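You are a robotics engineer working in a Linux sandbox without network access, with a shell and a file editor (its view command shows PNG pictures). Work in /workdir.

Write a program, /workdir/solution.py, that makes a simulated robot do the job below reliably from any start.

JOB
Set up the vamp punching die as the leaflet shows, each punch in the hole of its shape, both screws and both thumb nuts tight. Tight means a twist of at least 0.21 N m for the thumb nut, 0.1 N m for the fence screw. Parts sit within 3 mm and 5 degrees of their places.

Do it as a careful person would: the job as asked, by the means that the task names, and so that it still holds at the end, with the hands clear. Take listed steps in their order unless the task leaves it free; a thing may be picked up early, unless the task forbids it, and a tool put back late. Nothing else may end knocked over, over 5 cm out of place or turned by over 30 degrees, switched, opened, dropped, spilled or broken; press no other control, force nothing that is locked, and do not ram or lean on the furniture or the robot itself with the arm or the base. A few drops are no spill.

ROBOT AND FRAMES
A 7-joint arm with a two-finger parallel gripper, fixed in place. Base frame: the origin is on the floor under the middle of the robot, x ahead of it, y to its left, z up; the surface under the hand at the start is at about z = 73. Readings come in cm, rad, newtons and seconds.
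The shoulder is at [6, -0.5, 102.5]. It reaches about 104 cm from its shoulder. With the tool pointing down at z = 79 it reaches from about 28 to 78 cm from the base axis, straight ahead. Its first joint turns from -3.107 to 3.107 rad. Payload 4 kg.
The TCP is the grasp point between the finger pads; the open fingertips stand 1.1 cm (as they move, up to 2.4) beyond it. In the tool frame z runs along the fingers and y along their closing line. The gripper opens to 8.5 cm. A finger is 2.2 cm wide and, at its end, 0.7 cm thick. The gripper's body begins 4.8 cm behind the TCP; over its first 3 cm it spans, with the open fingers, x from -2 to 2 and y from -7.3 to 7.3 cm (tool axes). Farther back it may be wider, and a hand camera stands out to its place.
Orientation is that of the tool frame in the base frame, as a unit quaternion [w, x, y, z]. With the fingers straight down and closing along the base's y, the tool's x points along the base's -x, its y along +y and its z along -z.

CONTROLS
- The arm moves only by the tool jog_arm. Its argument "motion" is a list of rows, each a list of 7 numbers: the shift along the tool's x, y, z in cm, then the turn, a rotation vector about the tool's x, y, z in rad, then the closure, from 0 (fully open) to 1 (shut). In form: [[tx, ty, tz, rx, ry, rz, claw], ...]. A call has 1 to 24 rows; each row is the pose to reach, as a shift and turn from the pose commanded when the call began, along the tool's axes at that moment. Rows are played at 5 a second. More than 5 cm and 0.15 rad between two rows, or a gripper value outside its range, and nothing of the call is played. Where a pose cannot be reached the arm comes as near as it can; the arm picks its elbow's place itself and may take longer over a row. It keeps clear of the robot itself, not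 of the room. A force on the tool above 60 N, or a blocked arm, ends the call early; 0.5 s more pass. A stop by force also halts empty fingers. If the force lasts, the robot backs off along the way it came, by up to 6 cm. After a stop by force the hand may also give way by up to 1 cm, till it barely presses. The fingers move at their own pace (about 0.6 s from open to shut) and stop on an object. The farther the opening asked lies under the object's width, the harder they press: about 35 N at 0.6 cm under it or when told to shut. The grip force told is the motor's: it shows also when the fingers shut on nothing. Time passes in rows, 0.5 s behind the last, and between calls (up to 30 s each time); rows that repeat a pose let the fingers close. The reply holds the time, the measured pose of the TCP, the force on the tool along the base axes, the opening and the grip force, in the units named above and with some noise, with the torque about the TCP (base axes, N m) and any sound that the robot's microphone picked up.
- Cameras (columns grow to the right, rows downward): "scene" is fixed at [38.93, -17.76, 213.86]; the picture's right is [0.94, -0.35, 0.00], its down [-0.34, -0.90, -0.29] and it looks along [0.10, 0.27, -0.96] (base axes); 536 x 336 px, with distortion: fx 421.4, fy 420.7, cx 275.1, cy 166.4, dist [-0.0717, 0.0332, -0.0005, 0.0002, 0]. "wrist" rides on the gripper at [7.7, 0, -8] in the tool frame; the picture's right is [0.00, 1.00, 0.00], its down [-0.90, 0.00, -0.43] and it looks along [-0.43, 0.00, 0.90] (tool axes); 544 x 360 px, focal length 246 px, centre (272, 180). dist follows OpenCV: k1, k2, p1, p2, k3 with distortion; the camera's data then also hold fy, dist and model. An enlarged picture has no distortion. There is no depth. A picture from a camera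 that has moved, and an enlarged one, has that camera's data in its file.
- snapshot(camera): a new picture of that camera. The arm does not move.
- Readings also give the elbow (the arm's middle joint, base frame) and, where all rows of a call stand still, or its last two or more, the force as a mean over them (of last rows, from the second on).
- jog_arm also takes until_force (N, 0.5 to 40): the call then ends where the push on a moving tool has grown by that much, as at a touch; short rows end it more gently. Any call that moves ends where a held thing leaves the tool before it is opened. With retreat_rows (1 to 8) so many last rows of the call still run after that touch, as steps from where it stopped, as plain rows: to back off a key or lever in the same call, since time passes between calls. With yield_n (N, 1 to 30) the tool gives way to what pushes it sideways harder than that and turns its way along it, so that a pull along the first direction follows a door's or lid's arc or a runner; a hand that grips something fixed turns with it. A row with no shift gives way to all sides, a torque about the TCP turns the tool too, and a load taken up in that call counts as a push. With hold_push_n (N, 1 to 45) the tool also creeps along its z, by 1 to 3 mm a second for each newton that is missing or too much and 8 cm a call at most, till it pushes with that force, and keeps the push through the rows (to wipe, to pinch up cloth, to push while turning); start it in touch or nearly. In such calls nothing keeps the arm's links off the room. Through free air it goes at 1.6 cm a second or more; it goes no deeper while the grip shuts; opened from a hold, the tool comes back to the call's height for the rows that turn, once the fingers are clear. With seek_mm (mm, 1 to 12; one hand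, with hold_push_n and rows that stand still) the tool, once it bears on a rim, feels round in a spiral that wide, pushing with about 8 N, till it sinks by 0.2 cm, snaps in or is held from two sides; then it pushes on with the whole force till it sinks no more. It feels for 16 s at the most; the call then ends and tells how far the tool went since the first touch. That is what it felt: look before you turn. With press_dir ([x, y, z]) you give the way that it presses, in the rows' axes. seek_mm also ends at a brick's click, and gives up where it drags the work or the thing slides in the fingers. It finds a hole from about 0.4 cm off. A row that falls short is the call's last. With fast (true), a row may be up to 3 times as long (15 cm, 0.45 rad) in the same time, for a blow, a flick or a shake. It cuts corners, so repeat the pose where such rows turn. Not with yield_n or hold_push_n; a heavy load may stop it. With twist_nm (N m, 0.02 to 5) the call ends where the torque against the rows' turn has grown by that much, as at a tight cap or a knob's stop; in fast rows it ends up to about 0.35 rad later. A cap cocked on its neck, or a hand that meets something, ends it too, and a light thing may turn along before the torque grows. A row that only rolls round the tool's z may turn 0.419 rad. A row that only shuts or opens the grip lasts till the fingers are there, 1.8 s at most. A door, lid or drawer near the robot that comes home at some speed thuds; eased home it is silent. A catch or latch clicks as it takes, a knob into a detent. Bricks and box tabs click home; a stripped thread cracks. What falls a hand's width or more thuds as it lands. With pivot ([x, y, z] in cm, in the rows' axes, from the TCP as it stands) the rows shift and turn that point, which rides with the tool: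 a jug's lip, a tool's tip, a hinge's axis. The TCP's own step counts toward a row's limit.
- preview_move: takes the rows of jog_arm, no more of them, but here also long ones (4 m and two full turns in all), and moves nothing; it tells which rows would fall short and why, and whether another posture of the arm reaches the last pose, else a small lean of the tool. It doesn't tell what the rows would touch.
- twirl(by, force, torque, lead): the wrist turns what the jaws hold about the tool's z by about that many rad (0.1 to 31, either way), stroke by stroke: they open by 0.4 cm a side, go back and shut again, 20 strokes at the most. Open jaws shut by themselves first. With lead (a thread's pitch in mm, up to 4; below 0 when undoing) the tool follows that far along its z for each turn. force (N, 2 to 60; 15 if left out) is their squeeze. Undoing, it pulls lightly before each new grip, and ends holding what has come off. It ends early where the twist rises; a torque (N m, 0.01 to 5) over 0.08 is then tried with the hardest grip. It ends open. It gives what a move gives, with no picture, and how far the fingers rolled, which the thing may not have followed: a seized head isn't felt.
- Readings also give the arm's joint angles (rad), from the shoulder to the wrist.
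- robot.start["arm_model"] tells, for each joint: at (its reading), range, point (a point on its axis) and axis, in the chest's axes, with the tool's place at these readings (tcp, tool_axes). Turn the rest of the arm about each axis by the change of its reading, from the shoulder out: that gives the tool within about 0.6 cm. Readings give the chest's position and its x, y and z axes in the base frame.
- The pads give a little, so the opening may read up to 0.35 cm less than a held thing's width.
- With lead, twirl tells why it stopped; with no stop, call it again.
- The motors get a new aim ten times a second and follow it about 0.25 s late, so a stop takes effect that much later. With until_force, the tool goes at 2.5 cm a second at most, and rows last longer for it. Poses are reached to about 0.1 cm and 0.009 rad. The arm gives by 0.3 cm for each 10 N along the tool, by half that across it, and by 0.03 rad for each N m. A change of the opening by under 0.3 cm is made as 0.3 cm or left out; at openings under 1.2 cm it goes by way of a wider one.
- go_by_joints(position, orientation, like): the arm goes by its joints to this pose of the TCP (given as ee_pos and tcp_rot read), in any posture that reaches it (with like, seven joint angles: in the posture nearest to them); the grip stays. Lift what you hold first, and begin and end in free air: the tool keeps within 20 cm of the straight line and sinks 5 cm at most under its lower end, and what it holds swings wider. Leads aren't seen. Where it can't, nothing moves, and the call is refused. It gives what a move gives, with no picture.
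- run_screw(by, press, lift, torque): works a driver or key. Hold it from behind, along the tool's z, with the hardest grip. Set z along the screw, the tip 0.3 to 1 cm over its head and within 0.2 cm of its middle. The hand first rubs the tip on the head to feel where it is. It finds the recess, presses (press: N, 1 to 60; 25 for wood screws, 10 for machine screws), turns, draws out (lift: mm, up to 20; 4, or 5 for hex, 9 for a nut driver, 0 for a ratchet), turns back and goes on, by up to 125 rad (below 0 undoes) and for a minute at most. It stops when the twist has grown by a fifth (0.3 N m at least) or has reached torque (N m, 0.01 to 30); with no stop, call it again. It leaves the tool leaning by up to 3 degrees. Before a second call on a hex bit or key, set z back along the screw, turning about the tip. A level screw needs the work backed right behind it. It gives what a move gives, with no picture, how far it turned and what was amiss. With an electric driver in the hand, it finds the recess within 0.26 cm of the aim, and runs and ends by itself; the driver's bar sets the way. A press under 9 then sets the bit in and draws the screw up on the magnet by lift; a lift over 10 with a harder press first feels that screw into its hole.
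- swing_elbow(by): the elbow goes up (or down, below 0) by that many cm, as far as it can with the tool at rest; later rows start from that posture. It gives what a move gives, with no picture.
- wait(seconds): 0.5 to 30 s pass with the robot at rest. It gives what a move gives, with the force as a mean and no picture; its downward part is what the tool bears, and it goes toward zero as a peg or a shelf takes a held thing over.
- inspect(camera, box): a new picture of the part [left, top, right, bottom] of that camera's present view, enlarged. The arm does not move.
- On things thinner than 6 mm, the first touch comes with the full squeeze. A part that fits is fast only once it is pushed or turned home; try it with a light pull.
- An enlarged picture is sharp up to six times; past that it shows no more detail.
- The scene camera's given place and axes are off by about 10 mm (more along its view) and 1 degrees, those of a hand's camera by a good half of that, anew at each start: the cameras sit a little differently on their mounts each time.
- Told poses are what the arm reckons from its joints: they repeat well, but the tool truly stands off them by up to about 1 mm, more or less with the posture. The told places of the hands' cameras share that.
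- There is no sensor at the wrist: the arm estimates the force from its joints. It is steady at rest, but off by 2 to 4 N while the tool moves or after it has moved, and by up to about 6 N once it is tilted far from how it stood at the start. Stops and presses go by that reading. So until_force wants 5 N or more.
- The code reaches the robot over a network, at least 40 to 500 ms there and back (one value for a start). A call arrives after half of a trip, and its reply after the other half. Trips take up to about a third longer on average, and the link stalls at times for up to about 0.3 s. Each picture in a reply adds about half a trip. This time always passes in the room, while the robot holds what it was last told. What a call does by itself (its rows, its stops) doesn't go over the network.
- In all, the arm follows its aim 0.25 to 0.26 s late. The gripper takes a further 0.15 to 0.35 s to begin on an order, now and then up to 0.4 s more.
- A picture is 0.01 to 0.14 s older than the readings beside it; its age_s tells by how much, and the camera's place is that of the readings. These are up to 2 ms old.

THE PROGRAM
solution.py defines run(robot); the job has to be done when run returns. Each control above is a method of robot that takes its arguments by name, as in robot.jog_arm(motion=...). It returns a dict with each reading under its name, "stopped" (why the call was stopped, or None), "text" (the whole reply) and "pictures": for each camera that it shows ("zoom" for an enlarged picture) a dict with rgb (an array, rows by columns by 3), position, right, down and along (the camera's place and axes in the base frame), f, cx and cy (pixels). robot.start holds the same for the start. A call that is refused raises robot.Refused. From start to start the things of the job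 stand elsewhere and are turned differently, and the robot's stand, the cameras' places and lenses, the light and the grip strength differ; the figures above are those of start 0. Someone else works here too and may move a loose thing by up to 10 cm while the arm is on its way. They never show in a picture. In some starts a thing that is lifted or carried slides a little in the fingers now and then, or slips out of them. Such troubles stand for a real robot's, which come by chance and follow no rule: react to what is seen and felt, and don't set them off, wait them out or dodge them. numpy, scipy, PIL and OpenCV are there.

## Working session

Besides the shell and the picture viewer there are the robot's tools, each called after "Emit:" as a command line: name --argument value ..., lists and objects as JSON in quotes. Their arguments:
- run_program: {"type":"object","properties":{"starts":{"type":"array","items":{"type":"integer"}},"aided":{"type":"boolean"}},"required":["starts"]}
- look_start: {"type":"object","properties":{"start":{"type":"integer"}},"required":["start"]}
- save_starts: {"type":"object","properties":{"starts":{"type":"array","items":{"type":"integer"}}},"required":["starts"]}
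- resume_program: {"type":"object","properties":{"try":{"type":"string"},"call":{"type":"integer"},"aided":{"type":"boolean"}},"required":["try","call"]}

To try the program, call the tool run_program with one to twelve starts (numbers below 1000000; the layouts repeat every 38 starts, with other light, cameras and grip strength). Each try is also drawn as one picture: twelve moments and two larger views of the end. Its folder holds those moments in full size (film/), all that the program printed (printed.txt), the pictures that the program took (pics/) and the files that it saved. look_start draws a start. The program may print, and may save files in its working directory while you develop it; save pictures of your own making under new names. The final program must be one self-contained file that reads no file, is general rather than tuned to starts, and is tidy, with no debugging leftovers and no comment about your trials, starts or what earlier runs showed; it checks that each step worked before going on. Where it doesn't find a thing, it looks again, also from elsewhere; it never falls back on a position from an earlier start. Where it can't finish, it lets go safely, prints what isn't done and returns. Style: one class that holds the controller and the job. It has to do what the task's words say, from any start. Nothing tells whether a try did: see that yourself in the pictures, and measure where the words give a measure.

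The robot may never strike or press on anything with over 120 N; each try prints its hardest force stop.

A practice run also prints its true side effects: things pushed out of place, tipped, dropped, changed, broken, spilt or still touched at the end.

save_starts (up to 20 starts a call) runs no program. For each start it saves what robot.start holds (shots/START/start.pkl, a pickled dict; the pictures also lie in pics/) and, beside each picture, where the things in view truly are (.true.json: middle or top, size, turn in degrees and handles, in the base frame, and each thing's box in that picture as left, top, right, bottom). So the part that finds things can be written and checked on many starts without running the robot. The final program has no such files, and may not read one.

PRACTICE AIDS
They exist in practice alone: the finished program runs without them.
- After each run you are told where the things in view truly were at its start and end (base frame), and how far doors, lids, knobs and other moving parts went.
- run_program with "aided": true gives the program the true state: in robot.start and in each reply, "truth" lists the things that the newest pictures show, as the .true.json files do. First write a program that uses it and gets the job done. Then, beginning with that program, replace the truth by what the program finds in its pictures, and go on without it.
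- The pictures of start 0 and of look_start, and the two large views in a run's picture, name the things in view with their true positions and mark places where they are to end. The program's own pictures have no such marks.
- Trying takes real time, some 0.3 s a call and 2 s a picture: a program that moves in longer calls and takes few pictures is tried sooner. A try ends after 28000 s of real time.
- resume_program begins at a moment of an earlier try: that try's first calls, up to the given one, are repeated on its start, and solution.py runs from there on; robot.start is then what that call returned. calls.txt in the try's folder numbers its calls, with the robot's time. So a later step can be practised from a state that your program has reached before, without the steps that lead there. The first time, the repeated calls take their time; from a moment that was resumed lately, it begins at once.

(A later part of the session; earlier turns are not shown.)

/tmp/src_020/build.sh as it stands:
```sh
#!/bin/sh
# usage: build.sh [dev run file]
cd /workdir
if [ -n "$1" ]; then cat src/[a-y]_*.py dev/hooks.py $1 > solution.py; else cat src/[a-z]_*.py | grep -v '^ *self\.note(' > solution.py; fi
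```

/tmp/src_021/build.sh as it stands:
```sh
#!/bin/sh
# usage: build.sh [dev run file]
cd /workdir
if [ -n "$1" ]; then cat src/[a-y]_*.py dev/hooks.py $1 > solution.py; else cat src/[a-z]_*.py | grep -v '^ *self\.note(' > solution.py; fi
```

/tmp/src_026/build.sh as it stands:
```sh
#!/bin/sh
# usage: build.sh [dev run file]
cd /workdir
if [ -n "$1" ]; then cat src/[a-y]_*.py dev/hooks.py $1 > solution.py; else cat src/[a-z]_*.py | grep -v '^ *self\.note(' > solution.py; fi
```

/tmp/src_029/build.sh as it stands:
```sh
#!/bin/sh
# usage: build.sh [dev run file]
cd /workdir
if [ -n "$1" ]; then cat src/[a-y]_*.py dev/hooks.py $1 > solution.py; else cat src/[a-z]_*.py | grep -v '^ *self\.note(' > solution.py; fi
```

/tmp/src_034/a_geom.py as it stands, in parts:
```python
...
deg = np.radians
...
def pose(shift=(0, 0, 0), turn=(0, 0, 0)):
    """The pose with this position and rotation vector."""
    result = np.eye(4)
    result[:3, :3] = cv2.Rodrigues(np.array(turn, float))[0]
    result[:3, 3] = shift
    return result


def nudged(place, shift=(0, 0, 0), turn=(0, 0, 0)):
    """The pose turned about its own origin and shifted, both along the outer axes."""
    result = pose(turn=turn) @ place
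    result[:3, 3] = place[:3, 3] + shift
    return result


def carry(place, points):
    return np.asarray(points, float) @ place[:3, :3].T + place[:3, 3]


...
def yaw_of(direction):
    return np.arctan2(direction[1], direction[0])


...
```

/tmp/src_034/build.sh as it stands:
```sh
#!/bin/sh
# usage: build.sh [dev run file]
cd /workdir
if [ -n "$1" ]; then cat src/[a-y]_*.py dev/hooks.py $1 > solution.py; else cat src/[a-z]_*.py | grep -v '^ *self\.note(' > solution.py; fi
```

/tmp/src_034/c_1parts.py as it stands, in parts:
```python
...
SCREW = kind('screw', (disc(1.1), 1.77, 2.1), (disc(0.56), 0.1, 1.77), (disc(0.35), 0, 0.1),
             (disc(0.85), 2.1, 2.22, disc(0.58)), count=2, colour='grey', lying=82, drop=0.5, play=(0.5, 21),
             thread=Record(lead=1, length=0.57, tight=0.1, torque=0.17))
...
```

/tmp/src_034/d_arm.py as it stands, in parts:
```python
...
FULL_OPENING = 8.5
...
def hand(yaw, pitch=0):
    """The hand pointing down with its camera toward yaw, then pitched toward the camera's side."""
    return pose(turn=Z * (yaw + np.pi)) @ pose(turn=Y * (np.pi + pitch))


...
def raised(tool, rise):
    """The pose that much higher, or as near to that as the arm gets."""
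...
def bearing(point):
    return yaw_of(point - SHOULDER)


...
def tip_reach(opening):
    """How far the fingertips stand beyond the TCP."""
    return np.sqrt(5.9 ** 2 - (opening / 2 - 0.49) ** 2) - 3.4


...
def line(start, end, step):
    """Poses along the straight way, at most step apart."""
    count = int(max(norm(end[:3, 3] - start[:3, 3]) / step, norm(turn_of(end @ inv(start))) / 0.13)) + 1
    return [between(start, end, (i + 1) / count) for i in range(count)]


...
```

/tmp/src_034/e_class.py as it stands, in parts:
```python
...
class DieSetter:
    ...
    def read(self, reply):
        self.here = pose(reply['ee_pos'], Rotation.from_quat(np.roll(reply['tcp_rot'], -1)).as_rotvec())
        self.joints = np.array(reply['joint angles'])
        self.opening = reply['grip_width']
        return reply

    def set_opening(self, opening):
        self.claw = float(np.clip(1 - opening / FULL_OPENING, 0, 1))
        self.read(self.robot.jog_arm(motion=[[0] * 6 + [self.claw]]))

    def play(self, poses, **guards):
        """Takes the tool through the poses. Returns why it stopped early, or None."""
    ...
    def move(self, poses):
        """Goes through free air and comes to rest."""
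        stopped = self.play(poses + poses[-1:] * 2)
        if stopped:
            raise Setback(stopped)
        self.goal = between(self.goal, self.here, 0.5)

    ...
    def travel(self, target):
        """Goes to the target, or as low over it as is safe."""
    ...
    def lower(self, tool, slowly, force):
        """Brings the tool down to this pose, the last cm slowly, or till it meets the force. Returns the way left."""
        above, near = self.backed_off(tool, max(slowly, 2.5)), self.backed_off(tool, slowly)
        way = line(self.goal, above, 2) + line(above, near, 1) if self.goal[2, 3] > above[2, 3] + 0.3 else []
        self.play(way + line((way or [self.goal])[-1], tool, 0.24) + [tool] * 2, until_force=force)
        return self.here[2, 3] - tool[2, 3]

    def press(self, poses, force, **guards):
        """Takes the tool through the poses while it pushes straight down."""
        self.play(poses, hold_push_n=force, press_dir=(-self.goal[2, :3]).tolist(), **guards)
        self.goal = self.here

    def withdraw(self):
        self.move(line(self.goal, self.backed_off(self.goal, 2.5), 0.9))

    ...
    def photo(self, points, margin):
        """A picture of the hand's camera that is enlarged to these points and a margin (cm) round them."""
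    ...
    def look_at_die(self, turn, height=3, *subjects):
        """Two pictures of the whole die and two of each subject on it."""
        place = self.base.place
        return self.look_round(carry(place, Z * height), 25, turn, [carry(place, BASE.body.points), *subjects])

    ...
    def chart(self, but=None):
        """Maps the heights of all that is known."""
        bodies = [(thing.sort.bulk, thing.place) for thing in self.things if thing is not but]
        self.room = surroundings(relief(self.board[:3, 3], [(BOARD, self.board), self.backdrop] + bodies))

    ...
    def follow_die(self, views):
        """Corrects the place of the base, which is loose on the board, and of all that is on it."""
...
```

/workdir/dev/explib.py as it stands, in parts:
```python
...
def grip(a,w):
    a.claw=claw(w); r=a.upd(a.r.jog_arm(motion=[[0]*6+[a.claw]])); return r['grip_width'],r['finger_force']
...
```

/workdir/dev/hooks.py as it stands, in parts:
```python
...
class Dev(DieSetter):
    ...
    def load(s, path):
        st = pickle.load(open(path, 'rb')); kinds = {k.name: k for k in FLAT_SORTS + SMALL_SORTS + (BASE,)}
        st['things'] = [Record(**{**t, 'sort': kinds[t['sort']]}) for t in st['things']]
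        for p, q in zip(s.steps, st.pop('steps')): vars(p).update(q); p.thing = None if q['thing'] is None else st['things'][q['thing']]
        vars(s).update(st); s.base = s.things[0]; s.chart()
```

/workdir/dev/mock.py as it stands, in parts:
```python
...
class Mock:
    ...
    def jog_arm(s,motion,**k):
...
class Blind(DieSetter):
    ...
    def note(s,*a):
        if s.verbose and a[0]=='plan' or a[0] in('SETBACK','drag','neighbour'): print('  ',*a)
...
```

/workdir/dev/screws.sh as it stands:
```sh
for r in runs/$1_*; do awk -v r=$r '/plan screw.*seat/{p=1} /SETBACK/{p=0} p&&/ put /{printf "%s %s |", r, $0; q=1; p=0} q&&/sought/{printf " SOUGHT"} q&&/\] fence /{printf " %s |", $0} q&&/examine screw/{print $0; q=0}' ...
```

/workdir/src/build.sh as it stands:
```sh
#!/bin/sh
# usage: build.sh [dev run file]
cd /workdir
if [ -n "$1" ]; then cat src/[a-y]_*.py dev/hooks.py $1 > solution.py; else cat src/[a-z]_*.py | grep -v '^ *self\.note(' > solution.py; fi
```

```bash
cd /workdir && ls runs | tail -12; for r in 039 040 041 042 043; do echo "== $r"; cat runs/${r}_*/log.txt | cut -c1-600 | head -30; done
```

```text
034_start37
034_start48
034_start88
035_start36
036_start36
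037_start36
038_start36
039_start36
040_start36
041_start36
042_start36
043_start36
== 039
   v0   v1[4 t2008 r4 c1] die 0.32 [0.01 -0.04 0.00 t0 h-0.1]
[7 t2017 r9 c1] screw short -9.352738626944301e-05 [-61.0, -90.0]
[13 t2022 r24 c1] [-61.0, -90.0] 1.05 [-61.0, -90.0] 1.07 [-61.0, -90.0] 0.24 [-0.2, 2.1, 1.2] None []
[20 t2031 r40 c1] [-61.0, -90.0] 1.05 [-62.0, -90.0] 1.07 [-62.0, -90.0] 0.0 [-0.7, 1.9, 0.9] None []
[27 t2038 r55 c1] [-62.0, -90.0] 1.05 [-62.0, -90.0] 1.07 [-62.0, -90.0] 0.14 [0.8, 2.2, -0.5] None []
[34 t2046 r73 c1] [-62.0, -90.0] 1.05 [-62.0, -90.0] 1.07 [-62.0, -90.0] 0.0 [0.7, 2.3, 0.7] None []
[41 t2054 r88 c1] [-62.0, -90.0] 1.05 [-62.0, -90.0] 1.07 [-62.0, -90.0] 0.07 [0.9, 2.3, 1.3] None []
   v2   v3[47 t2063 r95 c2] die 0.32 [-0.01 -0.05 0.00 t0 h-0.1]
[50 t2072 r100 c2] screw short 0.019964696077678923 [-14.0, -90.0]
[56 t2077 r110 c2] [-14.0, -90.0] 1.05 [-14.0, -90.0] 1.05 [-14.0, -90.0] 0.07 [-1.3, 1.6, -0.1] None []
[63 t2083 r121 c2] [-14.0, -90.0] 1.05 [-14.0, -90.0] 1.05 [-14.0, -90.0] 0.08 [-0.7, 2.9, 1.1] None []
[70 t2089 r132 c2] [-14.0, -90.0] 1.05 [-14.0, -90.0] 1.05 [-14.0, -90.0] 0.07 [-0.9, 2.0, 0.5] None []
[77 t2096 r145 c2] [-14.0, -90.0] 1.05 [-14.0, -90.0] 1.05 [-14.0, -90.0] 0.09 [0.6, 1.3, 1.0] None []
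[84 t2102 r158 c2] [-14.0, -90.0] 1.05 [-15.0, -90.0] 1.05 [-15.0, -90.0] 0.08 [-0.4, 4.3, 1.5] None []
   v4   v5[90 t2112 r164 c3] die 0.32 [0.02 -0.05 0.00 t0 h-0.1]
[93 t2119 r168 c3] thumb nut short -0.013242216253587458 [1.0, -90.0]
[99 t2124 r184 c3] [1.0, -90.0] 2.92 [-13.0, -90.0] 2.92 [-13.0, -90.0] 0.87 [0.2, 2.6, 1.0] None []
[106 t2131 r199 c3] [-13.0, -90.0] 2.96 [-14.0, -90.0] 2.92 [-14.0, -90.0] 0.66 [0.7, 2.8, 0.8] None []
[113 t2138 r213 c3] [-14.0, -90.0] 2.96 [-14.0, -90.0] 2.92 [-14.0, -90.0] 0.58 [1.7, 2.2, 0.2] None []
[120 t2145 r228 c3] [-14.0, -90.0] 2.96 [-15.0, -90.0] 2.96 [-15.0, -90.0] 0.48 [1.5, 2.1, 1.1] None []
[127 t2152 r242 c3] [-15.0, -90.0] 2.96 [-16.0, -90.0] 2.96 [-16.0, -90.0] 0.47 [3.8, 1.5, 0.6] None []
   v6   v7[133 t2160 r248 c4] die 0.31 [-0.01 -0.03 0.00 t0 h-0.0]
[136 t2167 r252 c4] thumb nut short -0.02336344077384922 [-76.0, -90.0]
[142 t2171 r263 c4] [-76.0, -90.0] 2.96 [-82.0, -90.0] 2.92 [-82.0, -90.0] 0.09 [-0.1, 4.1, 1.4] None []
[149 t2177 r276 c4] [-82.0, -90.0] 2.92 [-90.0, -90.0] 2.96 [-90.0, -90.0] 0.23 [1.0, 4.5, 1.6] None []
[156 t2184 r287 c4] [-90.0, -90.0] 2.88 [-90.0, -90.0] 2.96 [-90.0, -90.0] 0.09 [2.0, 2.5, 0.3] None []
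[163 t2189 r298 c4] [-90.0, -90.0] 2.88 [-90.0, -90.0] 2.92 [-90.0, -90.0] 0.11 [1.3, 1.6, -0.1] None []
[170 t2195 r309 c4] [-90.0, -90.0] 2.92 [-91.0, -90.0] 2.88 [-91.0, -90.0] -0.1 [0.3, 2.4, 0.5] None []
== 040
   v0   v1[4 t2008 r4 c1] die 0.32 [0.01 -0.04 0.00 t0 h-0.1]
[7 t2016 r9 c1] screw short -9.352738626944301e-05 [-61.0]
[9 t2018 r10 c1] 0 0.02 0.8 [-61.0] stopped in row 3: the torque grew by the amount asked; the commanded pose is now the measured one
[12 t2020 r12 c1] 0 0.04 0.7 [-61.0] stopped in row 3: the torque grew by the amount asked; the commanded pose is now the measured one
[15 t2027 r16 c1] 0 0.07 27.2 [-61.0] None
[18 t2031 r19 c1] 0 0.1 7.1 [-61.0] stopped in row 8: the torque grew by the amount asked; the commanded pose is now the measured one
[21 t2038 r24 c1] 0 0.14 27.2 [-61.0] None
[26 t2044 r33 c1] 1 0.06 1.3 [-61.0] stopped in row 3: the torque grew by the amount asked; the commanded pose is now the measured one
[31 t2051 r50 c1] 1 0.09 9.5 [-61.0] stopped in row 11: the torque grew by the amount asked; the commanded pose is now the measured one
[36 t2057 r59 c1] 1 0.12 1.0 [-61.0] stopped in row 3: the torque grew by the amount asked; the commanded pose is now the measured one
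[41 t2062 r69 c1] 1 0.14 1.5 [-60.0] stopped in row 3: the torque grew by the amount asked; the commanded pose is now the measured one
[46 t2072 r91 c1] 1 0.16 27.3 [-61.0] None
[51 t2079 r104 c1] 1 0.18 6.2 [-61.0] stopped in row 7: the torque grew by the amount asked; the commanded pose is now the measured one
[56 t2084 r114 c1] 1 0.2 2.9 [-61.0] stopped in row 4: the torque grew by the amount asked; the commanded pose is now the measured one
[61 t2094 r137 c1] 1 0.23 19.5 [-62.0] stopped in row 18: the torque grew by the amount asked; the commanded pose is now the measured one
[66 t2102 r153 c1] 1 0.27 11.0 [-62.0] stopped in row 12: the torque grew by the amount asked; the commanded pose is now the measured one
[71 t2107 r163 c1] 1 -0.05 -0.1 [-62.0] stopped in row 2: the torque grew by the amount asked; the commanded pose is now the measured one
[76 t2112 r172 c1] 1 -0.07 -0.4 [-62.0] stopped in row 2: the torque grew by the amount asked; the commanded pose is now the measured one
[81 t2116 r182 c1] 1 -0.09 0.1 [-62.0] stopped in row 2: the torque grew by the amount asked; the commanded pose is now the measured one
[86 t2121 r192 c1] 1 -0.11 -0.0 [-62.0] stopped in row 2: the torque grew by the amount asked; the commanded pose is now the measured one
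[91 t2132 r222 c2] 1 -0.13 -27.1 [-61.0] None
[96 t2138 r236 c2] 1 -0.15 -1.2 [-59.0] stopped in row 3: the torque grew by the amount asked; the commanded pose is now the measured one
[101 t2150 r279 c2] 1 -0.18 -27.3 [-31.0] None
   v2   v3[107 t2160 r288 c2] die 0.31 [-0.00 -0.05 0.00 t0 h-0.0]
[110 t2167 r292 c2] thumb nut short -0.003245266637676991 [1.0]
[114 t2175 r315 c2] 1 2 27.2 [-8.0] None
[119 t2186 r345 c2] 1 2 27.1 [-15.0] None
[124 t2191 r355 c2] 1 0.2 1.6 [-14.0] stopped in row 2: the torque grew by the amount asked; the commanded pose is now the measured one
[129 t2198 r372 c2] 1 0.3 9.0 [-14.0] stopped in row 10: the torque grew by the amount asked; the commanded pose is now the measured one
[134 t2206 r392 c2] 1 0.4 10.9 [-15.0] stopped in row 11: the torque grew by the amount asked; the commanded pose is now the measured one
== 041
   v0   v1[4 t2008 r5 c1] die 0.31 [0.00 -0.04 0.00 t0 h-0.1]
[6 t2015 r13 c1] fence at -0.23009297542787122
[19 t2027 r55 c1] screw 33.7 0.11/7/0.00 0.10/9/0.00 0.10/13/0.00 0.10/16/0.00 0.09/19/0.00 0.09/21/0.00 0.09/25/0.00 0.09/28/0.00 0.09/31/0.00 0.09/34/0.00 0.09/38/0.00
   v2   v3[26 t2037 r66 c2] die 0.32 [0.03 -0.03 0.00 t0 h-0.0]
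[28 t2044 r72 c2] fence at -0.18003580451256196
[35 t2051 r87 c2] screw 44.0 -0.06/5/1.05 -0.06/11/1.05 -0.08/16/1.05 -0.15/22/1.05 -0.17/27/1.05
   v4   v5[42 t2061 r103 c2] die 0.32 [0.01 -0.03 0.00 t0 h-0.0]
[53 t2076 r126 c2] thumb nut 44.2 0.02/5/2.92 0.02/9/2.92 0.02/12/2.92 0.02/16/2.92 0.02/19/2.92 0.02/22/2.92 0.01/26/2.92 -0.06/27/2.92
== 042
   v0   v1[4 t2008 r4 c1] die 0.32 [0.00 -0.05 0.00 t0 h-0.1]
[182 t2210 r541 c2] thumb nut 0.02(0.20,0.08)[1.0] 0.14(0.15,-0.04)[-2.0] 0.17(0.20,0.05)[-5.0] 0.20(0.20,0.15)[-9.0] 0.32(0.19,0.14)[-12.0] 0.24(0.17,0.06)[-14.0] 0.26(0.15,0.14)[-15.0] 0.29(0.14,-0.12)[-15.0] -0.03(0.16,-0.07)[-16.0] -0.06(0.17,-0.14)[-15.0] -0.16(0.15,-0.15)[-15.0] 0.10(0.17,0.10)[-15.0] 0.25(0.12,-0.07)[-16.0] 0.21(0.14,-0.14)[-17.0] 0.15(0.14,0.05)[-18.0] 0.14(0.15,-0.02)[-18.0]
   v2   v3[188 t2220 r548 c2] die 0.32 [-0.00 -0.03 0.00 t0 h-0.2]
[366 t2425 r1059 c3] screw -0.02(0.02,0.08)[-61.0] -0.02(0.03,0.08)[-61.0] -0.03(0.01,0.06)[-61.0] -0.02(0.01,0.05)[-61.0] 0.03(0.02,0.06)[-60.0] 0.02(0.03,0.14)[-61.0] 0.04(0.02,0.08)[-61.0] 0.04(0.02,0.00)[-61.0] 0.09(0.02,-0.03)[-62.0] 0.10(0.01,-0.01)[-63.0] 0.07(0.01,0.08)[-63.0] 0.10(0.02,0.10)[-63.0] 0.07(0.05,-0.03)[-63.0] -0.03(0.02,0.02)[-63.0] -0.03(0.03,0.05)[-63.0] -0.00(0.04,0.03)[-63.0]
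[391 t2463 r1123 c3] impacts [-64.0] [-64.0] [-64.0] [-64.0] [-64.0] [-65.0]
[392 t2481 r1156 c3] the grip shut on nothing -0.698 0.30990573328693927
[393 t2483 r1162 c3] the jaws are shut, and hold nothing 0.0 0.30990573328693927
[415 t2502 r1220 c3] screw 33.5 0.0 0.30/3 0.30/6 0.29/8 0.29/10 0.29/12 0.29/12 0.28/14 0.28/16 0.28/18 0.28/20 0.27/22 0.27/24 0.27/27 0.27/28 0.27/30 0.27/32 0.27/34 0.27/36 0.27/38
== 043
   v0   v1[4 t2008 r4 c1] die 0.31 [0.02 -0.04 0.00 t0 h-0.1]
[37 t2064 r97 c2] undone 32.0
[236 t2274 r522 c2] static 33:0.03 33:0.07 33:0.00 33:-0.00 33:-0.05 33:0.04 33:0.02 33:0.05 33:0.03 34:-0.03 34:0.07 34:0.01 34:0.01 34:0.04 34:0.00 34:0.01 34:0.01 34:0.01 34:0.02 34:0.04 35:0.04 35:-0.04
[243 t2281 r539 c2] undone 12.0
[252 t2315 r602 c2] force 2 43 (0.65 ) 55 (0.04 o the torque asked for) 57 (0.02 o the torque asked for)
[261 t2354 r676 c2] force 4 51 (0.19 o the torque asked for) 54 (0.04 o the torque asked for) 57 (0.00 o the torque asked for)
[270 t2394 r754 c2] force 7 53 (0.17 o the torque asked for) 55 (0.02 o the torque asked for) 57 (0.04 o the torque asked for)
[279 t2434 r832 c3] force 11 59 (0.28 o the torque asked for) 59 (0.04 o the torque asked for) 59 (0.04 o the torque asked for)
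[288 t2474 r910 c3] force 15 59 (0.04 o the torque asked for) 59 (0.04 o the torque asked for) 61 (0.12 o the torque asked for)
[297 t2514 r988 c3] force 22 61 (0.00 o the torque asked for) 61 (0.04 o the torque asked for) 61 (0.02 o the torque asked for)
[306 t2555 r1062 c3] force 30 61 (0.00 o the torque asked for) 61 (0.04 o the torque asked for) 61 (0.04 o the torque asked for)
[315 t2596 r1155 c3] force 44 61 (0.00 o the torque asked for) 56 (0.04 o the torque asked for) 58 (0.04 o the torque asked for)
[324 t2640 r1248 c3] force 60 53 (0.17 o the torque asked for) 56 (0.04 o the torque asked for) 58 (0.02 o the torque asked for)
```

```bash
cd /workdir && sh dev/screws.sh 034 | head -60; grep -h twirl runs/034_start34/log.txt | cut -c1-260
```

```text
15 130 put 0.67 [-3.41 -2.62 5.53 t158 h45.0] | SOUGHT   [-0.01 -3.46 h-179.7] False |  0.67 [-4.51 -3.58 1.66 t11 h91.0]
15 256 put 0.63 [5.05 -2.23 5.53 t158 h67.5] | SOUGHT   [-0.01 -3.57 h-178.8] True |  0.57 [35.67 -15.92 0.31 t79 h-63.9]
15 285 put 0.61 [5.08 -2.04 5.53 t158 h67.5] | SOUGHT   [0.01 -3.72 h179.4] True |  0.73 [4.50 -3.82 1.40 t3 h90.2]
29 159 put 0.05 [-4.42 -2.41 5.55 t165 h90.0] |   [-0.08 -3.73 h179.6] True |  0.75 [-4.38 -3.67 1.43 t4 h44.8]
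29 203 put -0.02 [5.49 -2.68 5.53 t158 h45.0] |   [-0.01 -3.70 h179.8] True |  0.84 [4.47 -3.71 1.48 t0 h-134.7]
30 111 put 0.02 [-4.51 -3.69 5.63 t180 h67.5] |   [0.00 -3.67 h-179.8] True |  0.78 [-4.48 -3.70 1.44 t0 h-112.4]
30 137 put -0.03 [4.98 -2.50 5.60 t165 h67.5] |   [0.03 -3.66 h-179.7] True |  0.75 [4.47 -3.69 1.45 t1 h-112.4]
31 139 put -0.03 [-3.39 -2.63 5.66 t158 h45.0] |   [0.01 -3.72 h-179.5] True |  0.74 [-4.46 -3.74 1.46 t1 h-135.0]
31 167 put -0.04 [3.42 -2.60 5.55 t158 h135.0] |   [0.00 -3.71 h-179.7] True |  0.74 [4.50 -3.72 1.40 t0 h-45.1]
32 95 put -0.02 [-2.80 -3.67 5.47 t150 h-0.0] |   [0.00 -3.69 h179.7] True |  0.75 [-4.48 -3.69 1.42 t1 h-179.8]
32 121 put 0.03 [4.50 -5.39 5.31 t150 h90.0] |   [0.03 -3.67 h180.0] True |  0.74 [4.46 -3.69 1.44 t0 h-89.5]
33 153 put 0.04 [-3.48 -2.56 5.57 t158 h45.0] |   [-0.04 -3.64 h179.9] True |  0.75 [-4.48 -3.69 1.40 t0 h-134.8]
33 180 put -0.08 [5.04 -2.25 5.53 t158 h67.5] |   [-0.03 -3.65 h179.9] True |  0.87 [4.45 -3.68 1.41 t1 h-112.4]
34 133 put 0.81 [-3.52 -2.63 5.54 t158 h45.0] | SOUGHT   [-0.04 -3.59 h180.0] True |  0.74 [-4.49 -3.59 1.42 t4 h45.1]
34 159 put 0.05 [5.04 -2.20 5.49 t158 h67.5] |   [-0.03 -3.59 h180.0] True |  0.78 [4.46 -3.68 1.42 t1 h-112.6]
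35 191 put -0.06 [-5.54 -2.63 5.49 t158 h135.0] |   [0.04 -3.71 h-179.9] True |  0.8 [-4.48 -3.70 1.44 t1 h-45.0]
35 218 put 0.0 [5.60 -2.64 5.51 t158 h45.0] |   [0.03 -3.73 h180.0] True |  0.77 [4.50 -3.72 1.45 t0 h-135.1]
36 96 put -0.07 [-3.25 -2.43 5.42 t150 h45.0] |   [-0.04 -3.75 h-179.8] True |  0.78 [-4.45 -3.81 1.40 t3 h90.1]
36 139 put -0.02 [5.04 -2.34 5.61 t158 h67.5] |   [-0.03 -3.75 h-179.6] True |  0.83 [4.48 -3.72 1.41 t1 h-112.4]
37 130 put -0.02 [-3.35 -2.56 5.53 t158 h45.0] |   [0.02 -3.69 h179.5] True |  0.66 [-4.49 -3.69 1.44 t1 h-134.8]
37 218 put -0.02 [5.11 -2.33 5.53 t158 h67.5] |   [0.03 -3.64 h179.9] True |  0.69 [4.48 -3.70 1.47 t0 h-112.2]
48 140 put 0.01 [-5.59 -4.80 5.46 t150 h45.0] |   [-0.09 -3.70 h179.6] True |  0.74 [-4.50 -3.70 1.43 t0 h-135.0]
48 227 put 0.04 [5.52 -2.58 5.70 t158 h45.0] |   [-0.08 -3.68 h179.9] True |  0.78 [4.45 -3.71 1.44 t1 h-134.7]
88 97 put 0.08 [-5.64 -4.81 5.47 t150 h45.0] |   [0.00 -3.69 h179.8] True |  0.79 [-4.37 -3.71 1.48 t4 h45.3]
88 139 put 0.0 [4.50 -2.46 5.61 t165 h90.0] |   [0.02 -3.69 h179.8] True |  0.79 [4.49 -3.71 1.43 t1 h-90.0]
[180 t420 r768 c80] twirl None 16.057 left 0.56 lead 0.75
[195 t505 r940 c82] twirl None 16.232 left 0.57 lead 0.95
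[210 t600 r1222 c83] twirl None 13.09 left 0.3 lead 0.28
[225 t701 r1523 c85] twirl None 8.412 left 0.32 lead 0.1
[240 t790 r1758 c86] twirl it turns too hard, or the strokes slip, at about 0.13 N m 9.896 left 0.14 lead 0.1
[252 t860 r1947 c88] twirl the twist at the wrist rose to the torque asked for 6.528 left 0.08 lead 0.1
[264 t888 r1999 c89] twirl the twist at the wrist rose to the torque asked for 0.192 left -0.03 lead 0.1
[997 t2308 r3685 c398] twirl None 15.882 left 0.71 lead 1.25
[1012 t2394 r3833 c399] twirl None 16.057 left 0.68 lead 1.25
[1027 t2480 r4004 c400] twirl None 15.882 left 0.42 lead 1.25
[1042 t2565 r4162 c401] twirl None 16.057 left 0.37 lead 1.25
[1057 t2618 r4242 c403] twirl the twist at the wrist rose to the torque asked for 5.794 left 0.0 lead 1.25
[1071 t2669 r4323 c404] twirl the twist at the wrist rose to the torque asked for 5.952 left 0.0 lead 1.25
```

```bash
cd /workdir
cat > dev/run_y.py <<'E'
import traceback
def run(robot):
    s = Dev(robot); s.load('/workdir/runs/034_start36/state_t727.pkl'); s.goal = s.here
    def mz(n): return np.array([s.read(s.robot.wait(seconds=0.5))['moment'][2] for _ in range(n)])
    def entry():
        r = s.robot.snapshot(camera='wrist'); T = r['truth']
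        return [t for t in T if 'fence screw' in t['name'] and norm(np.array(t['centre'])[:2] - home[:2, 3]) < 3][0]
    def truth(): return -entry()['yaw']
    try:
        step = s.steps[1]
        thing, th = step.thing, step.sort.thread; width = np.ptp(thing.sort.outline[:, 0])
        s.follow_die(s.look_at_die(0)[0]); home = s.base.place @ step.seat @ pose(-Z * th.length)
        s.chart(but=thing)
        tool = pose(carry(home, Z * (thing.sort.grip[0] + 0.04 + tip_reach(width)))) @ hand(yaw_of(s.base.place[:, 1]) + deg(20))
        at = lambda h: tool @ pose(turn=Z * deg(h))
        s.claw = 1 - (width + 0.8) / FULL_OPENING
        s.travel(raised(tool, 3)); s.lower(tool, 3, 7)
        s.note(entry())
        def undo(to=32):
            for k in range(6):
                if truth() < to: break
                s.move(line(s.goal, at(35), 1)); s.set_opening(0); s.play([at(35 - 2 * i) for i in range(1, 13)]); s.set_opening(width + 0.8)
            s.note('undone', truth())
        undo(); out = []; a = truth(); h = (a - 36) % 30
        s.move(line(s.goal, at(h), 1))
        for k in range(20):
            d = 6 if a < 40 else 2.4
            s.set_opening(0); s.play([at(h + d * i / 3) for i in (1, 2, 3)]); h += d
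            m = mz(4); s.set_opening(width + 0.5); b = mz(2); a = truth(); out.append('%.0f/%.0f:%.3f(%.2f)' % (h, a, m.mean() - b.mean(), m[0] - m[-1]))
        s.note('stored', *out)
        for under in (0.1, 0.3, 1.1):
            undo(48); out = []
            for k in range(4):
                s.move(line(s.goal, at(8 * k), 1))
                s.claw = float(1 - (width - under) / FULL_OPENING)
                r = s.read(s.robot.jog_arm(motion=[[0] * 6 + [s.claw]]))
                s.play([at(8 * k + 3 * i) for i in range(1, 13)]); s.set_opening(width + 0.8)
                out.append('%.0f (%.0f N)' % (truth(), r['finger_force']))
            s.note('under', under, *out)
        s.withdraw()
    except Exception: s.note(traceback.format_exc())
E
src/build.sh dev/run_y.py
```

```text
(no output)
```

Emit:
resume_program --try "034_start36" --call 727 --aided true

```text
start 36: the program ran to its end; ended at 2410 s after 333 calls; force stops 0; side effects: none; picture: runs/044_start36/film.png
truly, at the start (base frame, cm): nylon pad middle [58.5, 2.5, 74.4], turned -90.0 degrees; brass fence middle [33.5, -12.6, 74.4], turned 2.0 degrees; guide plate middle [49.5, 5.5, 74.4], turned -90.0 degrees; strike plate middle [40.5, 5.5, 75.1], turned -90.0 degrees; round punch middle [30.0, -27.3, 75.7], turned 26.0 degrees; round punch middle [34.9, -21.7, 75.7], turned 89.0 degrees; diamond punch middle [46.5, -57.9, 75.7], turned 141.0 degrees; diamond punch middle [40.3, -43.9, 75.7], turned -136.0 degrees; slot punch middle [61.5, -19.7, 74.5], turned -59.0 degrees; slot punch middle [34.7, -55.8, 74.5], turned -133.0 degrees; large punch middle [27.7, -40.9, 75.7], turned 174.0 degrees; rubber spring middle [62.1, -11.9, 75.1], turned -168.0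 degrees; bronze bush middle [46.1, -44.2, 74.6], turned 158.0 degrees; rubber spring middle [40.5, -18.7, 75.1], turned -164.0 degrees; bronze bush middle [42.6, -63.2, 74.6], turned 123.0 degrees; thumb nut middle [39.3, -25.7, 74.7], turned -83.0 degrees
truly, at the end (base frame, cm): nylon pad middle [51.4, -19.6, 76.0], turned 90.0 degrees; brass fence middle [46.3, -19.5, 76.0], turned -89.0 degrees; guide plate middle [51.5, -19.6, 78.4], turned -90.0 degrees; strike plate middle [51.5, -19.5, 81.5], turned 90.0 degrees; large punch middle [50.1, -19.5, 78.4], turned 174.0 degrees; thumb nut middle [51.5, -11.1, 81.9], turned -76.0 degrees; fence screw middle [46.3, -15.0, 75.8], turned -62.0 degrees; thumb nut middle [51.5, -27.9, 81.9], turned 1.0 degrees; fence screw middle [46.3, -24.0, 75.8], turned -13.0 degrees; die base middle [50.0, -19.5, 78.2], turned -90.0 degrees; die job board middle [46.0, -19.5, 74.0], turned -90.0 degrees; cross screwdriver middle [32.0, 4.5, 75.4], turned -90.0 degrees; die leaflet middle [79.1, -17.8, 86.3], turned -92.0 degrees
```

```bash
cd /workdir && cat runs/044_start36/log.txt | cut -c1-900; for i in 29 30 31 32 33 34 35 36 37 15 48 88; do echo -n "$i: "; grep -o 'finger_force: [0-9.]*' runs/034_start$i/calls.log | cut -d' ' -f2 | sort -n | tail -20 | head -1; done; python3 -c "
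import json,glob
for f in sorted(glob.glob('shots/0/pics/*scene*.true.json')):
    for t in json.load(open(f)) if isinstance(json.load(open(f)),list) else json.load(open(f))['things']:
        if 'screwdriver' in t['name']: print(t)
"
```

```text
   v0   v1[4 t2008 r4 c1] die 0.31 [0.00 -0.04 0.00 t0 h-0.1]
[7 t2017 r9 c1] {'name': 'fence screw', 'centre': [46.3, -15.0, 75.8], 'size': [1.1, 1.1, 2.2], 'yaw': -61.0, 'tilt': 0, 'foot_top_z': [74.7, 76.9]}
[38 t2063 r106 c1] undone 33.0
[240 t2279 r687 c2] stored 33/39:-0.048(0.00) 39/45:0.002(0.02) 41/47:0.012(0.04) 44/49:0.000(0.00) 46/51:0.018(0.04) 49/53:0.035(-0.01) 51/55:0.075(0.01) 53/57:0.095(0.02) 56/57:-0.073(-0.05) 58/58:0.147(0.03) 61/58:0.152(0.06) 63/60:0.000(0.00) 65/60:0.087(-0.01) 68/60:0.060(0.00) 70/60:0.000(0.00) 73/60:0.010(0.01) 75/60:0.062(-0.01) 77/59:-0.033(-0.01) 80/59:0.110(0.00) 82/59:-0.205(0.00)
[262 t2310 r756 c2] undone 34.0
[282 t2339 r814 c2] under 0.1 34 (1 N) 34 (1 N) 34 (0 N) 35 (0 N)
[284 t2339 r815 c2] undone 35.0
[304 t2371 r884 c2] under 0.3 50 (24 N) 52 (24 N) 52 (22 N) 52 (21 N)
[311 t2378 r906 c2] undone 28.0
[331 t2408 r969 c3] under 1.1 53 (44 N) 61 (44 N) 61 (44 N) 62 (44 N)
29: 41.0
30: 41.0
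31: 43.1
32: 39.1
33: 32.1
34: 32.2
35: 40.1
36: 44.1
37: 34.0
15: 36.2
48: 40.1
88: 31.1
```

```bash
cd /workdir
grep -n 'TIGHT\|STATE t' runs/034_start88/log.txt | cut -c1-160; grep -h twirl runs/034_start88/log.txt runs/034_start33/log.txt | cut -c1-200; ls shots/0 shots/0/pics; cat shots/0/pics/*scene*.true.json | head -c 600; grep -h -o '"name": "cross screwdriver"[^}]*}' shots/0/pics/*.true.json | head -2
```

```text
66:[162 t382 r727 c73] STATE t162 call 162
72:[177 t467 r902 c75] STATE t177 call 177
78:[192 t557 r1129 c76] STATE t192 call 192
84:[206 t640 r1304 c78] STATE t206 call 206
90:[221 t735 r1542 c80] STATE t221 call 221
96:[233 t796 r1695 c81] STATE t233 call 233
101:[245 t873 r1870 c82] STATE t245 call 245
104:[251 t879 r1877 c84] TIGHT [-4.52 -3.72 0.86 t0 h-0.2]
105:[251 t879 r1877 c84] STATE t251 call 251
108:[257 t886 r1883 c85] TIGHT [4.51 -3.70 0.86 t0 h-0.1]
109:[257 t886 r1883 c85] STATE t257 call 257
311:[717 t1871 r3116 c234] STATE t717 call 717
316:[731 t1956 r3262 c235] STATE t731 call 731
321:[745 t2039 r3414 c236] STATE t745 call 745
326:[759 t2124 r3584 c237] STATE t759 call 759
331:[773 t2187 r3705 c239] STATE t773 call 773
336:[785 t2245 r3821 c240] STATE t785 call 785
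339:[791 t2251 r3826 c241] TIGHT [-8.42 1.46 7.20 t0 h2.7]
340:[791 t2251 r3826 c241] STATE t791 call 791
343:[797 t2258 r3833 c242] TIGHT [8.39 1.48 7.20 t0 h-1.0]
344:[797 t2258 r3833 c242] STATE t797 call 797
[160 t379 r724 c73] twirl None 15.882 left 0.59 lead 0.85
[175 t464 r900 c75] twirl None 15.882 left 0.58 lead 0.99
[190 t554 r1127 c76] twirl None 9.285 left 0.35 lead 0.29
[204 t637 r1301 c78] twirl None 15.882 left 0.33 lead 0.86
[219 t732 r1540 c80] twirl None 13.84 left 0.15 lead 0.1
[231 t793 r1693 c81] twirl the twist at the wrist rose to the torque asked for 6.58 left 0.09 lead 0.1
[243 t870 r1868 c82] twirl it turns too hard, or the strokes slip, at about 0.15 N m 6.178 left -0.0 lead 0.1
[715 t1868 r3114 c234] twirl None 15.708 left 0.69 lead 1.25
[729 t1953 r3260 c235] twirl None 15.708 left 0.73 lead 1.25
[743 t2037 r3412 c236] twirl None 15.708 left 0.39 lead 1.25
[757 t2121 r3582 c237] twirl None 15.708 left 0.38 lead 1.25
[771 t2184 r3703 c239] twirl the twist at the wrist rose to the torque asked for 6.754 left 0.0 lead 1.25
[783 t2242 r3819 c240] twirl the twist at the wrist rose to the torque asked for 6.283 left 0.0 lead 1.25
[201 t495 r877 c92] twirl None 16.057 left 0.53 lead 0.68
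[216 t584 r1047 c93] twirl None 16.232 left 0.54 lead 0.82
[231 t678 r1298 c95] twirl None 16.232 left 0.27 lead 0.1
[246 t770 r1561 c96] twirl None 8.5 left 0.28 lead 0.44
[259 t858 r1800 c98] twirl the twist at the wrist rose to the torque asked for 11.345 left 0.12 lead 0.1
[272 t912 r1935 c99] twirl the twist at the wrist rose to the torque asked for 5.585 left 0.02 lead 0.1
[746 t2009 r3193 c247] twirl None 15.882 left 0.67 lead 1.25
[761 t2099 r3345 c248] twirl None 16.057 left 0.85 lead 1.25
[776 t2188 r3515 c249] twirl None 16.057 left 0.33 lead 1.25
[791 t2277 r3688 c251] twirl None 15.882 left 0.33 lead 1.25
[806 t2336 r3790 c252] twirl the twist at the wrist rose to the torque asked for 5.899 left 0.0 lead 1.25
[819 t2388 r3874 c253] twirl the twist at the wrist rose to the torque asked for 5.498 left 0.0 lead 1.25
shots/0:
pics
start.pkl

shots/0/pics:
000_scene.json
000_scene.png
000_scene.true.json
000_wrist.json
000_wrist.png
000_wrist.true.json
{"time_s": 0.0, "things": [{"name": "nylon pad", "centre": [42.2, 53.8, 74.4], "size": [13.8, 4.6, 1.0], "yaw": 147.0, "tilt": 0, "foot_top_z": [73.9, 74.9], "box": [202, 91, 242, 106]}, {"name": "brass fence", "centre": [56.4, 12.9, 74.4], "size": [12.4, 1.8, 1.0], "yaw": 123.0, "tilt": 0, "foot_top_z": [73.9, 74.9], "box": [283, 177, 315, 201]}, {"name": "guide plate", "centre": [38.2, 46.0, 74.4], "size": [19.8, 5.6, 1.0], "yaw": -45.0, "tilt": 0, "foot_top_z": [73.9, 74.9], "box": [191, 106, 221, 133]}, {"name": "strike plate", "centre": [31.8, 39.6, 75.1], "size": [19.8, 4.4, 2.4], "yaw":
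```

```bash
cd /workdir && cat > dev/run_y.py <<'E'
import traceback
def run(robot):
    s = Dev(robot); s.load('/workdir/runs/034_start88/state_t257.pkl'); s.goal = s.here
    def mz(n): return np.array([s.read(s.robot.wait(seconds=0.5))['moment'][2] for _ in range(n)])
    def entry():
        r = s.robot.snapshot(camera='wrist'); T = r['truth']
        return [t for t in T if 'fence screw' in t['name'] and norm(np.array(t['centre'])[:2] - home[:2, 3]) < 3][0]
    def truth(): return (y0 - entry()['yaw'] + 180) % 360 - 180
    for n, step in enumerate(s.steps[1:3]):
      try:
        thing, th = step.thing, step.sort.thread; width = np.ptp(thing.sort.outline[:, 0])
        s.chart(); s.follow_die(s.look_at_die(0)[0]); home = s.base.place @ step.seat @ pose(-Z * th.length)
        s.chart(but=thing); y0 = entry()['yaw']
        yaw = y0 + 30 * round((np.degrees(bearing(home[:3, 3])) - y0) / 30)
        tool = pose(carry(home, Z * (thing.sort.grip[0] + 0.04 + tip_reach(width)))) @ hand(deg(yaw))
        s.claw = 1 - (width + 0.8) / FULL_OPENING
        s.travel(raised(tool, 3)); short = s.lower(nudged(tool, -0.3 * Z), 1, 6); s.note('touch', short - 0.3)
        tool = nudged(tool, Z * (short - 0.3 + 0.1))
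        at = lambda h: tool @ pose(turn=Z * deg(h))
        s.move([tool])
        def undo(to):
            for k in range(6):
                if truth() < to: break
                s.move(line(s.goal, at(10), 1)); s.set_opening(0); s.play([at(10 - 2 * i) for i in range(1, 13)]); s.set_opening(width + 0.8)
            s.note('undone', truth())
        undo(-12); out = []; a = truth(); h = a + 3
        s.move(line(s.goal, at(h), 1))
        for k in range(14):
            d = 6 if a < -16 else 2.4
            s.set_opening(0); s.play([at(h + d * i / 3) for i in (1, 2, 3)]); h += d; w = s.opening
            m = mz(3); s.set_opening(width + 0.5); b = mz(2); a = truth(); out.append('%.0f/%.0f:%.3f' % (h, a, m.mean() - b.mean()))
            if h > 14: break
        s.note('stored', w, *out); out = []
        for k in range(3):
            s.move(line(s.goal, at(8 * k), 1)); s.set_opening(0)
            s.play([at(8 * k + 3 * i) for i in range(1, 13)]); s.set_opening(width + 0.8)
            out.append('%.0f' % truth())
        s.note('hard', *out); out = []
        for k in range(8):
            s.claw = 1 - (width + 1.2 + 0.1 * k) / FULL_OPENING
            s.move(line(s.goal, at(4 * k - 30), 1)); s.claw = 1
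            s.play([at(4 * k - 30 + 3.4 * i) for i in range(1, 11)]); s.set_opening(width + 0.8)
            out.append('%.0f' % truth())
        s.note('impacts', *out); out = []
        s.withdraw()
        s.set_opening(0); top = nudged(tool, Z * 0.35)
        for force in (25, 45):
            s.move([nudged(top, Z * 0.8)]); s.lower(nudged(top, -0.3 * Z), 1, 6); g = s.goal
            s.press([g] * 8 + [g @ pose(turn=Z * deg(3 * i)) for i in range(1, 15)], force)
            m = s.read(s.robot.wait(seconds=0.5)); s.withdraw(); s.set_opening(4)
            out.append('%.0f (%.0f N)' % (truth(), m['force'][2])); s.set_opening(0)
        s.note('top', *out)
      except Exception: s.note(traceback.format_exc())
E
src/build.sh dev/run_y.py
```

```text
(no output)
```

Emit:
resume_program --try "034_start88" --call 257 --aided true

```text
start 88: the program ran to its end; ended at 1096 s after 163 calls; force stops 0; side effects: none; picture: runs/045_start88/film.png
truly, at the start (base frame, cm): nylon pad middle [43.1, 60.8, 74.4], turned -45.0 degrees; brass fence middle [45.6, 32.2, 74.4], turned -45.0 degrees; guide plate middle [34.7, 56.6, 74.4], turned -45.0 degrees; strike plate middle [28.3, 50.2, 75.1], turned -45.0 degrees; round punch middle [67.2, 19.9, 75.7], turned -153.0 degrees; round punch middle [64.6, 25.2, 75.7], turned 7.0 degrees; diamond punch middle [72.2, 16.3, 75.7], turned 88.0 degrees; diamond punch middle [65.8, 13.6, 75.7], turned 177.0 degrees; slot punch middle [57.6, 17.9, 74.5], turned -61.0 degrees; slot punch middle [71.2, 4.3, 74.5], turned 30.0 degrees; large punch middle [63.4, 17.9, 75.7], turned 97.0 degrees; rubber spring middle [68.3, 39.4, 75.1], turned 143.0 degrees; bronze bush middle [79.1, 28.8, 74.6],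 turned -120.0 degrees; rubber spring middle [37.9, 38.3, 75.1], turned 149.0 degrees; bronze bush middle [80.5, 10.3, 74.6], turned -59.0 degrees; thumb nut middle [52.0, 22.4, 74.7], turned 170.0 degrees
truly, at the end (base frame, cm): nylon pad middle [43.1, 60.8, 74.4], turned -45.0 degrees; brass fence middle [50.1, 36.6, 76.0], turned -45.0 degrees; guide plate middle [34.7, 56.6, 74.4], turned -45.0 degrees; strike plate middle [28.3, 50.2, 75.1], turned -45.0 degrees; round punch middle [67.2, 19.9, 75.7], turned -153.0 degrees; round punch middle [64.6, 25.2, 75.7], turned 7.0 degrees; diamond punch middle [72.2, 16.3, 75.7], turned 88.0 degrees; slot punch middle [57.6, 17.9, 74.5], turned -61.0 degrees; slot punch middle [71.2, 4.3, 74.5], turned 30.0 degrees; large punch middle [63.4, 17.9, 75.7], turned 97.0 degrees; rubber spring middle [68.3, 39.4, 75.1], turned 143.0 degrees; bronze bush middle [79.1, 28.8, 74.6], turned -120.0 degrees; rubber spring middle [37.9, 38.3, 75.1], turned 149.0 degrees; bronze bush middle [80.5, 10.3, 74.6], turned -59.0 degrees; thumb nut middle [52.0, 22.4, 74.7], turned 170.0 degrees; fence screw middle [46.9, 39.8, 75.8], turned -173.0 degrees
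```

```bash
cd /workdir && cat runs/045_start88/log.txt | cut -c1-900
```

```text
   v0   v1[4 t892 r5 c2] die 0.58 [0.03 0.00 0.00 t0 h-0.0]
[7 t898 r11 c2] touch -0.05009098193967815
[15 t907 r29 c2] undone -13.0
[107 t1010 r225 c2] stored 1.05 -8/-11:0.018 -5/-9:0.010 -3/-8:0.007 -0/-6:0.017 2/-4:0.037 4/-4:0.143 7/-3:-0.045 9/-3:0.043 12/-3:0.037 14/-3:0.003
[122 t1033 r272 c3] hard -2 -2 -2
[154 t1085 r353 c3] impacts -2 -2 -2 -1 -1 -1 -1 -1
[157 t1088 r355 c3] Traceback (most recent call last):
  File "solution.py", line 1977, in run
    s.move([nudged(top, Z * 0.8)]); s.lower(nudged(top, -0.3 * Z), 1, 6); g = s.goal
    ~~~~~~^^^^^^^^^^^^^^^^^^^^^^^^
  File "solution.py", line 1209, in move
    stopped = self.play(poses + poses[-1:] * 2)
  File "solution.py", line 1197, in play
    reply = self.read(self.robot.jog_arm(motion=rows, **guards))
                      ~~~~~~~~~~~~~~~~~~^^^^^^^^^^^^^^^^^^^^^^^
  File "solution.py", line 1902, in call
    try: r = a(**kw)
             ~^^^^^^
           ~~~~~~~~~~~~^^
Refused: row 1 steps farther than a row can; nothing moved

   v2   v3[161 t1095 r360 c3] die 0.57 [0.00 0.01 0.00 t0 h-0.0]
[162 t1095 r361 c3] Traceback (most recent call last):
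  File "solution.py", line 1942, in run
    s.chart(but=thing); y0 = entry()['yaw']
                             ~~~~~^^
  File "solution.py", line 1936, in entry
    return [t for t in T if 'fence screw' in t['name'] and norm(np.array(t['centre'])[:2] - home[:2, 3]) < 3][0]
           ~~~~~~~~~~~~~~~~~~~~~~~~~~~~~~~~~~~~~~~~~~~~~~~~~~~~~~~~~~~~~~~~~~~~~~~~~~~~~~~~~~~~~~~~~~~~~~~~~~^^^
IndexError: list index out of range
```

```bash
cd /workdir
cat > dev/run_y.py <<'E'
import traceback
def run(robot):
    s = Dev(robot); s.load('/workdir/runs/034_start88/state_t257.pkl'); s.goal = s.here
    def mz(n): return np.array([s.read(s.robot.wait(seconds=0.5))['moment'][2] for _ in range(n)])
    def entry():
        r = s.robot.snapshot(camera='wrist'); T = r['truth']
        return [t for t in T if 'fence screw' in t['name'] and norm(np.array(t['centre'])[:2] - home[:2, 3]) < 3][0]
    def truth(): return (y0 - entry()['yaw'] + 180) % 360 - 180
    for n, step in enumerate(s.steps[1:2]):
      try:
        thing, th = step.thing, step.sort.thread; width = np.ptp(thing.sort.outline[:, 0])
        s.chart(); s.follow_die(s.look_at_die(0)[0]); home = s.base.place @ step.seat @ pose(-Z * th.length)
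        s.chart(but=thing); y0 = entry()['yaw']
        yaw = y0 + 30 * round((np.degrees(bearing(home[:3, 3])) - y0) / 30)
        tool = pose(carry(home, Z * (thing.sort.grip[0] + 0.09 + tip_reach(width)))) @ hand(deg(yaw))
        s.claw = 1 - (width + 0.8) / FULL_OPENING
        s.travel(raised(tool, 3)); s.photo(carry(home, SCREW.body.points), 0.3)
        at = lambda h: tool @ pose(turn=Z * deg(h))
        def undo(to):
            s.set_opening(width + 0.8); s.lower(tool, 1, 6)
            for k in range(6):
                if truth() < to: break
                s.move(line(s.goal, at(10), 1)); s.set_opening(0); s.play([at(10 - 2 * i) for i in range(1, 13)]); s.set_opening(width + 0.8)
            s.note('undone', truth()); s.withdraw()
        top = nudged(tool, Z * 0.35)
        for opening in (0, 0.6, 0.9):
            undo(-6); out = []
            for force in (15, 30, 45):
                s.set_opening(opening)
                s.move(line(s.goal, nudged(top, Z * 0.8), 1)); short = s.lower(nudged(top, -0.3 * Z), 1, 6); g = s.goal
                s.press([g] * 8 + [g @ pose(turn=Z * deg(3 * i)) for i in range(1, 15)], force)
                m = s.read(s.robot.wait(seconds=0.5)); s.withdraw(); s.set_opening(4)
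                out.append('%.0f (%.0f N, %.2f, w %.2f, z %.2f)' % (truth(), m['force'][2], m['moment'][2], m['grip_width'], short - 0.3))
            s.note('top', opening, *out)
      except Exception: s.note(traceback.format_exc())
E
src/build.sh dev/run_y.py
```

```text
(no output)
```

Emit:
resume_program --try "034_start88" --call 257 --aided true

```text
start 88: the program ran to its end; ended at 1009 s after 74 calls; force stops 0; side effects: vd screw0 is still touched; picture: runs/046_start88/film.png
truly, at the start (base frame, cm): nylon pad middle [43.1, 60.8, 74.4], turned -45.0 degrees; brass fence middle [45.6, 32.2, 74.4], turned -45.0 degrees; guide plate middle [34.7, 56.6, 74.4], turned -45.0 degrees; strike plate middle [28.3, 50.2, 75.1], turned -45.0 degrees; round punch middle [67.2, 19.9, 75.7], turned -153.0 degrees; round punch middle [64.6, 25.2, 75.7], turned 7.0 degrees; diamond punch middle [72.2, 16.3, 75.7], turned 88.0 degrees; diamond punch middle [65.8, 13.6, 75.7], turned 177.0 degrees; slot punch middle [57.6, 17.9, 74.5], turned -61.0 degrees; slot punch middle [71.2, 4.3, 74.5], turned 30.0 degrees; large punch middle [63.4, 17.9, 75.7], turned 97.0 degrees; rubber spring middle [68.3, 39.4, 75.1], turned 143.0 degrees; bronze bush middle [79.1, 28.8, 74.6], turned -120.0 degrees; rubber spring middle [37.9, 38.3, 75.1], turned 149.0 degrees; bronze bush middle [80.5, 10.3, 74.6], turned -59.0 degrees; thumb nut middle [52.0, 22.4, 74.7], turned 170.0 degrees
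truly, at the end (base frame, cm): nylon pad middle [43.2, 60.8, 74.4], turned -45.0 degrees; brass fence middle [50.2, 36.7, 76.0], turned -45.0 degrees; guide plate middle [34.7, 56.6, 74.4], turned -45.0 degrees; strike plate middle [28.3, 50.2, 75.1], turned -45.0 degrees; round punch middle [67.3, 19.9, 75.7], turned -153.0 degrees; round punch middle [64.6, 25.3, 75.7], turned 7.0 degrees; diamond punch middle [72.2, 16.4, 75.7], turned 88.0 degrees; slot punch middle [57.7, 17.9, 74.5], turned -61.0 degrees; slot punch middle [71.2, 4.3, 74.5], turned 30.0 degrees; large punch middle [63.4, 18.0, 75.7], turned 97.0 degrees; rubber spring middle [68.3, 39.5, 75.1], turned 143.0 degrees; bronze bush middle [79.2, 28.8, 74.6], turned -120.0 degrees; rubber spring middle [37.9, 38.4, 75.1], turned 149.0 degrees; bronze bush middle [80.5, 10.3, 74.6], turned -59.0 degrees; thumb nut middle [52.0, 22.4, 74.7], turned 170.0 degrees; fence screw middle [46.9, 39.9, 75.8], turned -173.0 degrees
```

```bash
cd /workdir && cat runs/046_start88/log.txt | cut -c1-900; python3 - <<'E'
import json,glob
for i in range(20):
    for f in glob.glob(f'/workdir/shots/{i}/pics/*.true.json'):
        t=[t for t in json.load(open(f))['things'] if 'screwdriver' in t['name']]
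        if t: print(i, {k:v for k,v in t[0].items() if k not in('name','box')}); break
E
```

```text
   v0   v1[4 t892 r5 c1] die 0.58 [0.01 0.01 0.00 t0 h-0.1]
   v2[16 t908 r26 c1] undone -14.0
[41 t954 r119 c2] top 0 -11 (16 N, 0.08, w 0.00, z -0.08) -6 (30 N, -0.11, w 0.00, z -0.06) -3 (46 N, 0.04, w 0.00, z -0.07)
[50 t964 r139 c2] undone -17.0
[73 t1009 r223 c2] Traceback (most recent call last):
  File "solution.py", line 1961, in run
    m = s.read(s.robot.wait(seconds=0.5)); s.withdraw(); s.set_opening(4)
                                           ~~~~~~~~~~^^
  File "solution.py", line 1275, in withdraw
    self.move(line(self.goal, self.backed_off(self.goal, 2.5), 0.9))
    ~~~~~~~~~^^^^^^^^^^^^^^^^^^^^^^^^^^^^^^^^^^^^^^^^^^^^^^^^^^^^^^^
  File "solution.py", line 1211, in move
    raise Setback(stopped)
<run_path>.Setback: stopped in row 5: the held thing left the tool; the commanded pose is now the measured one
```

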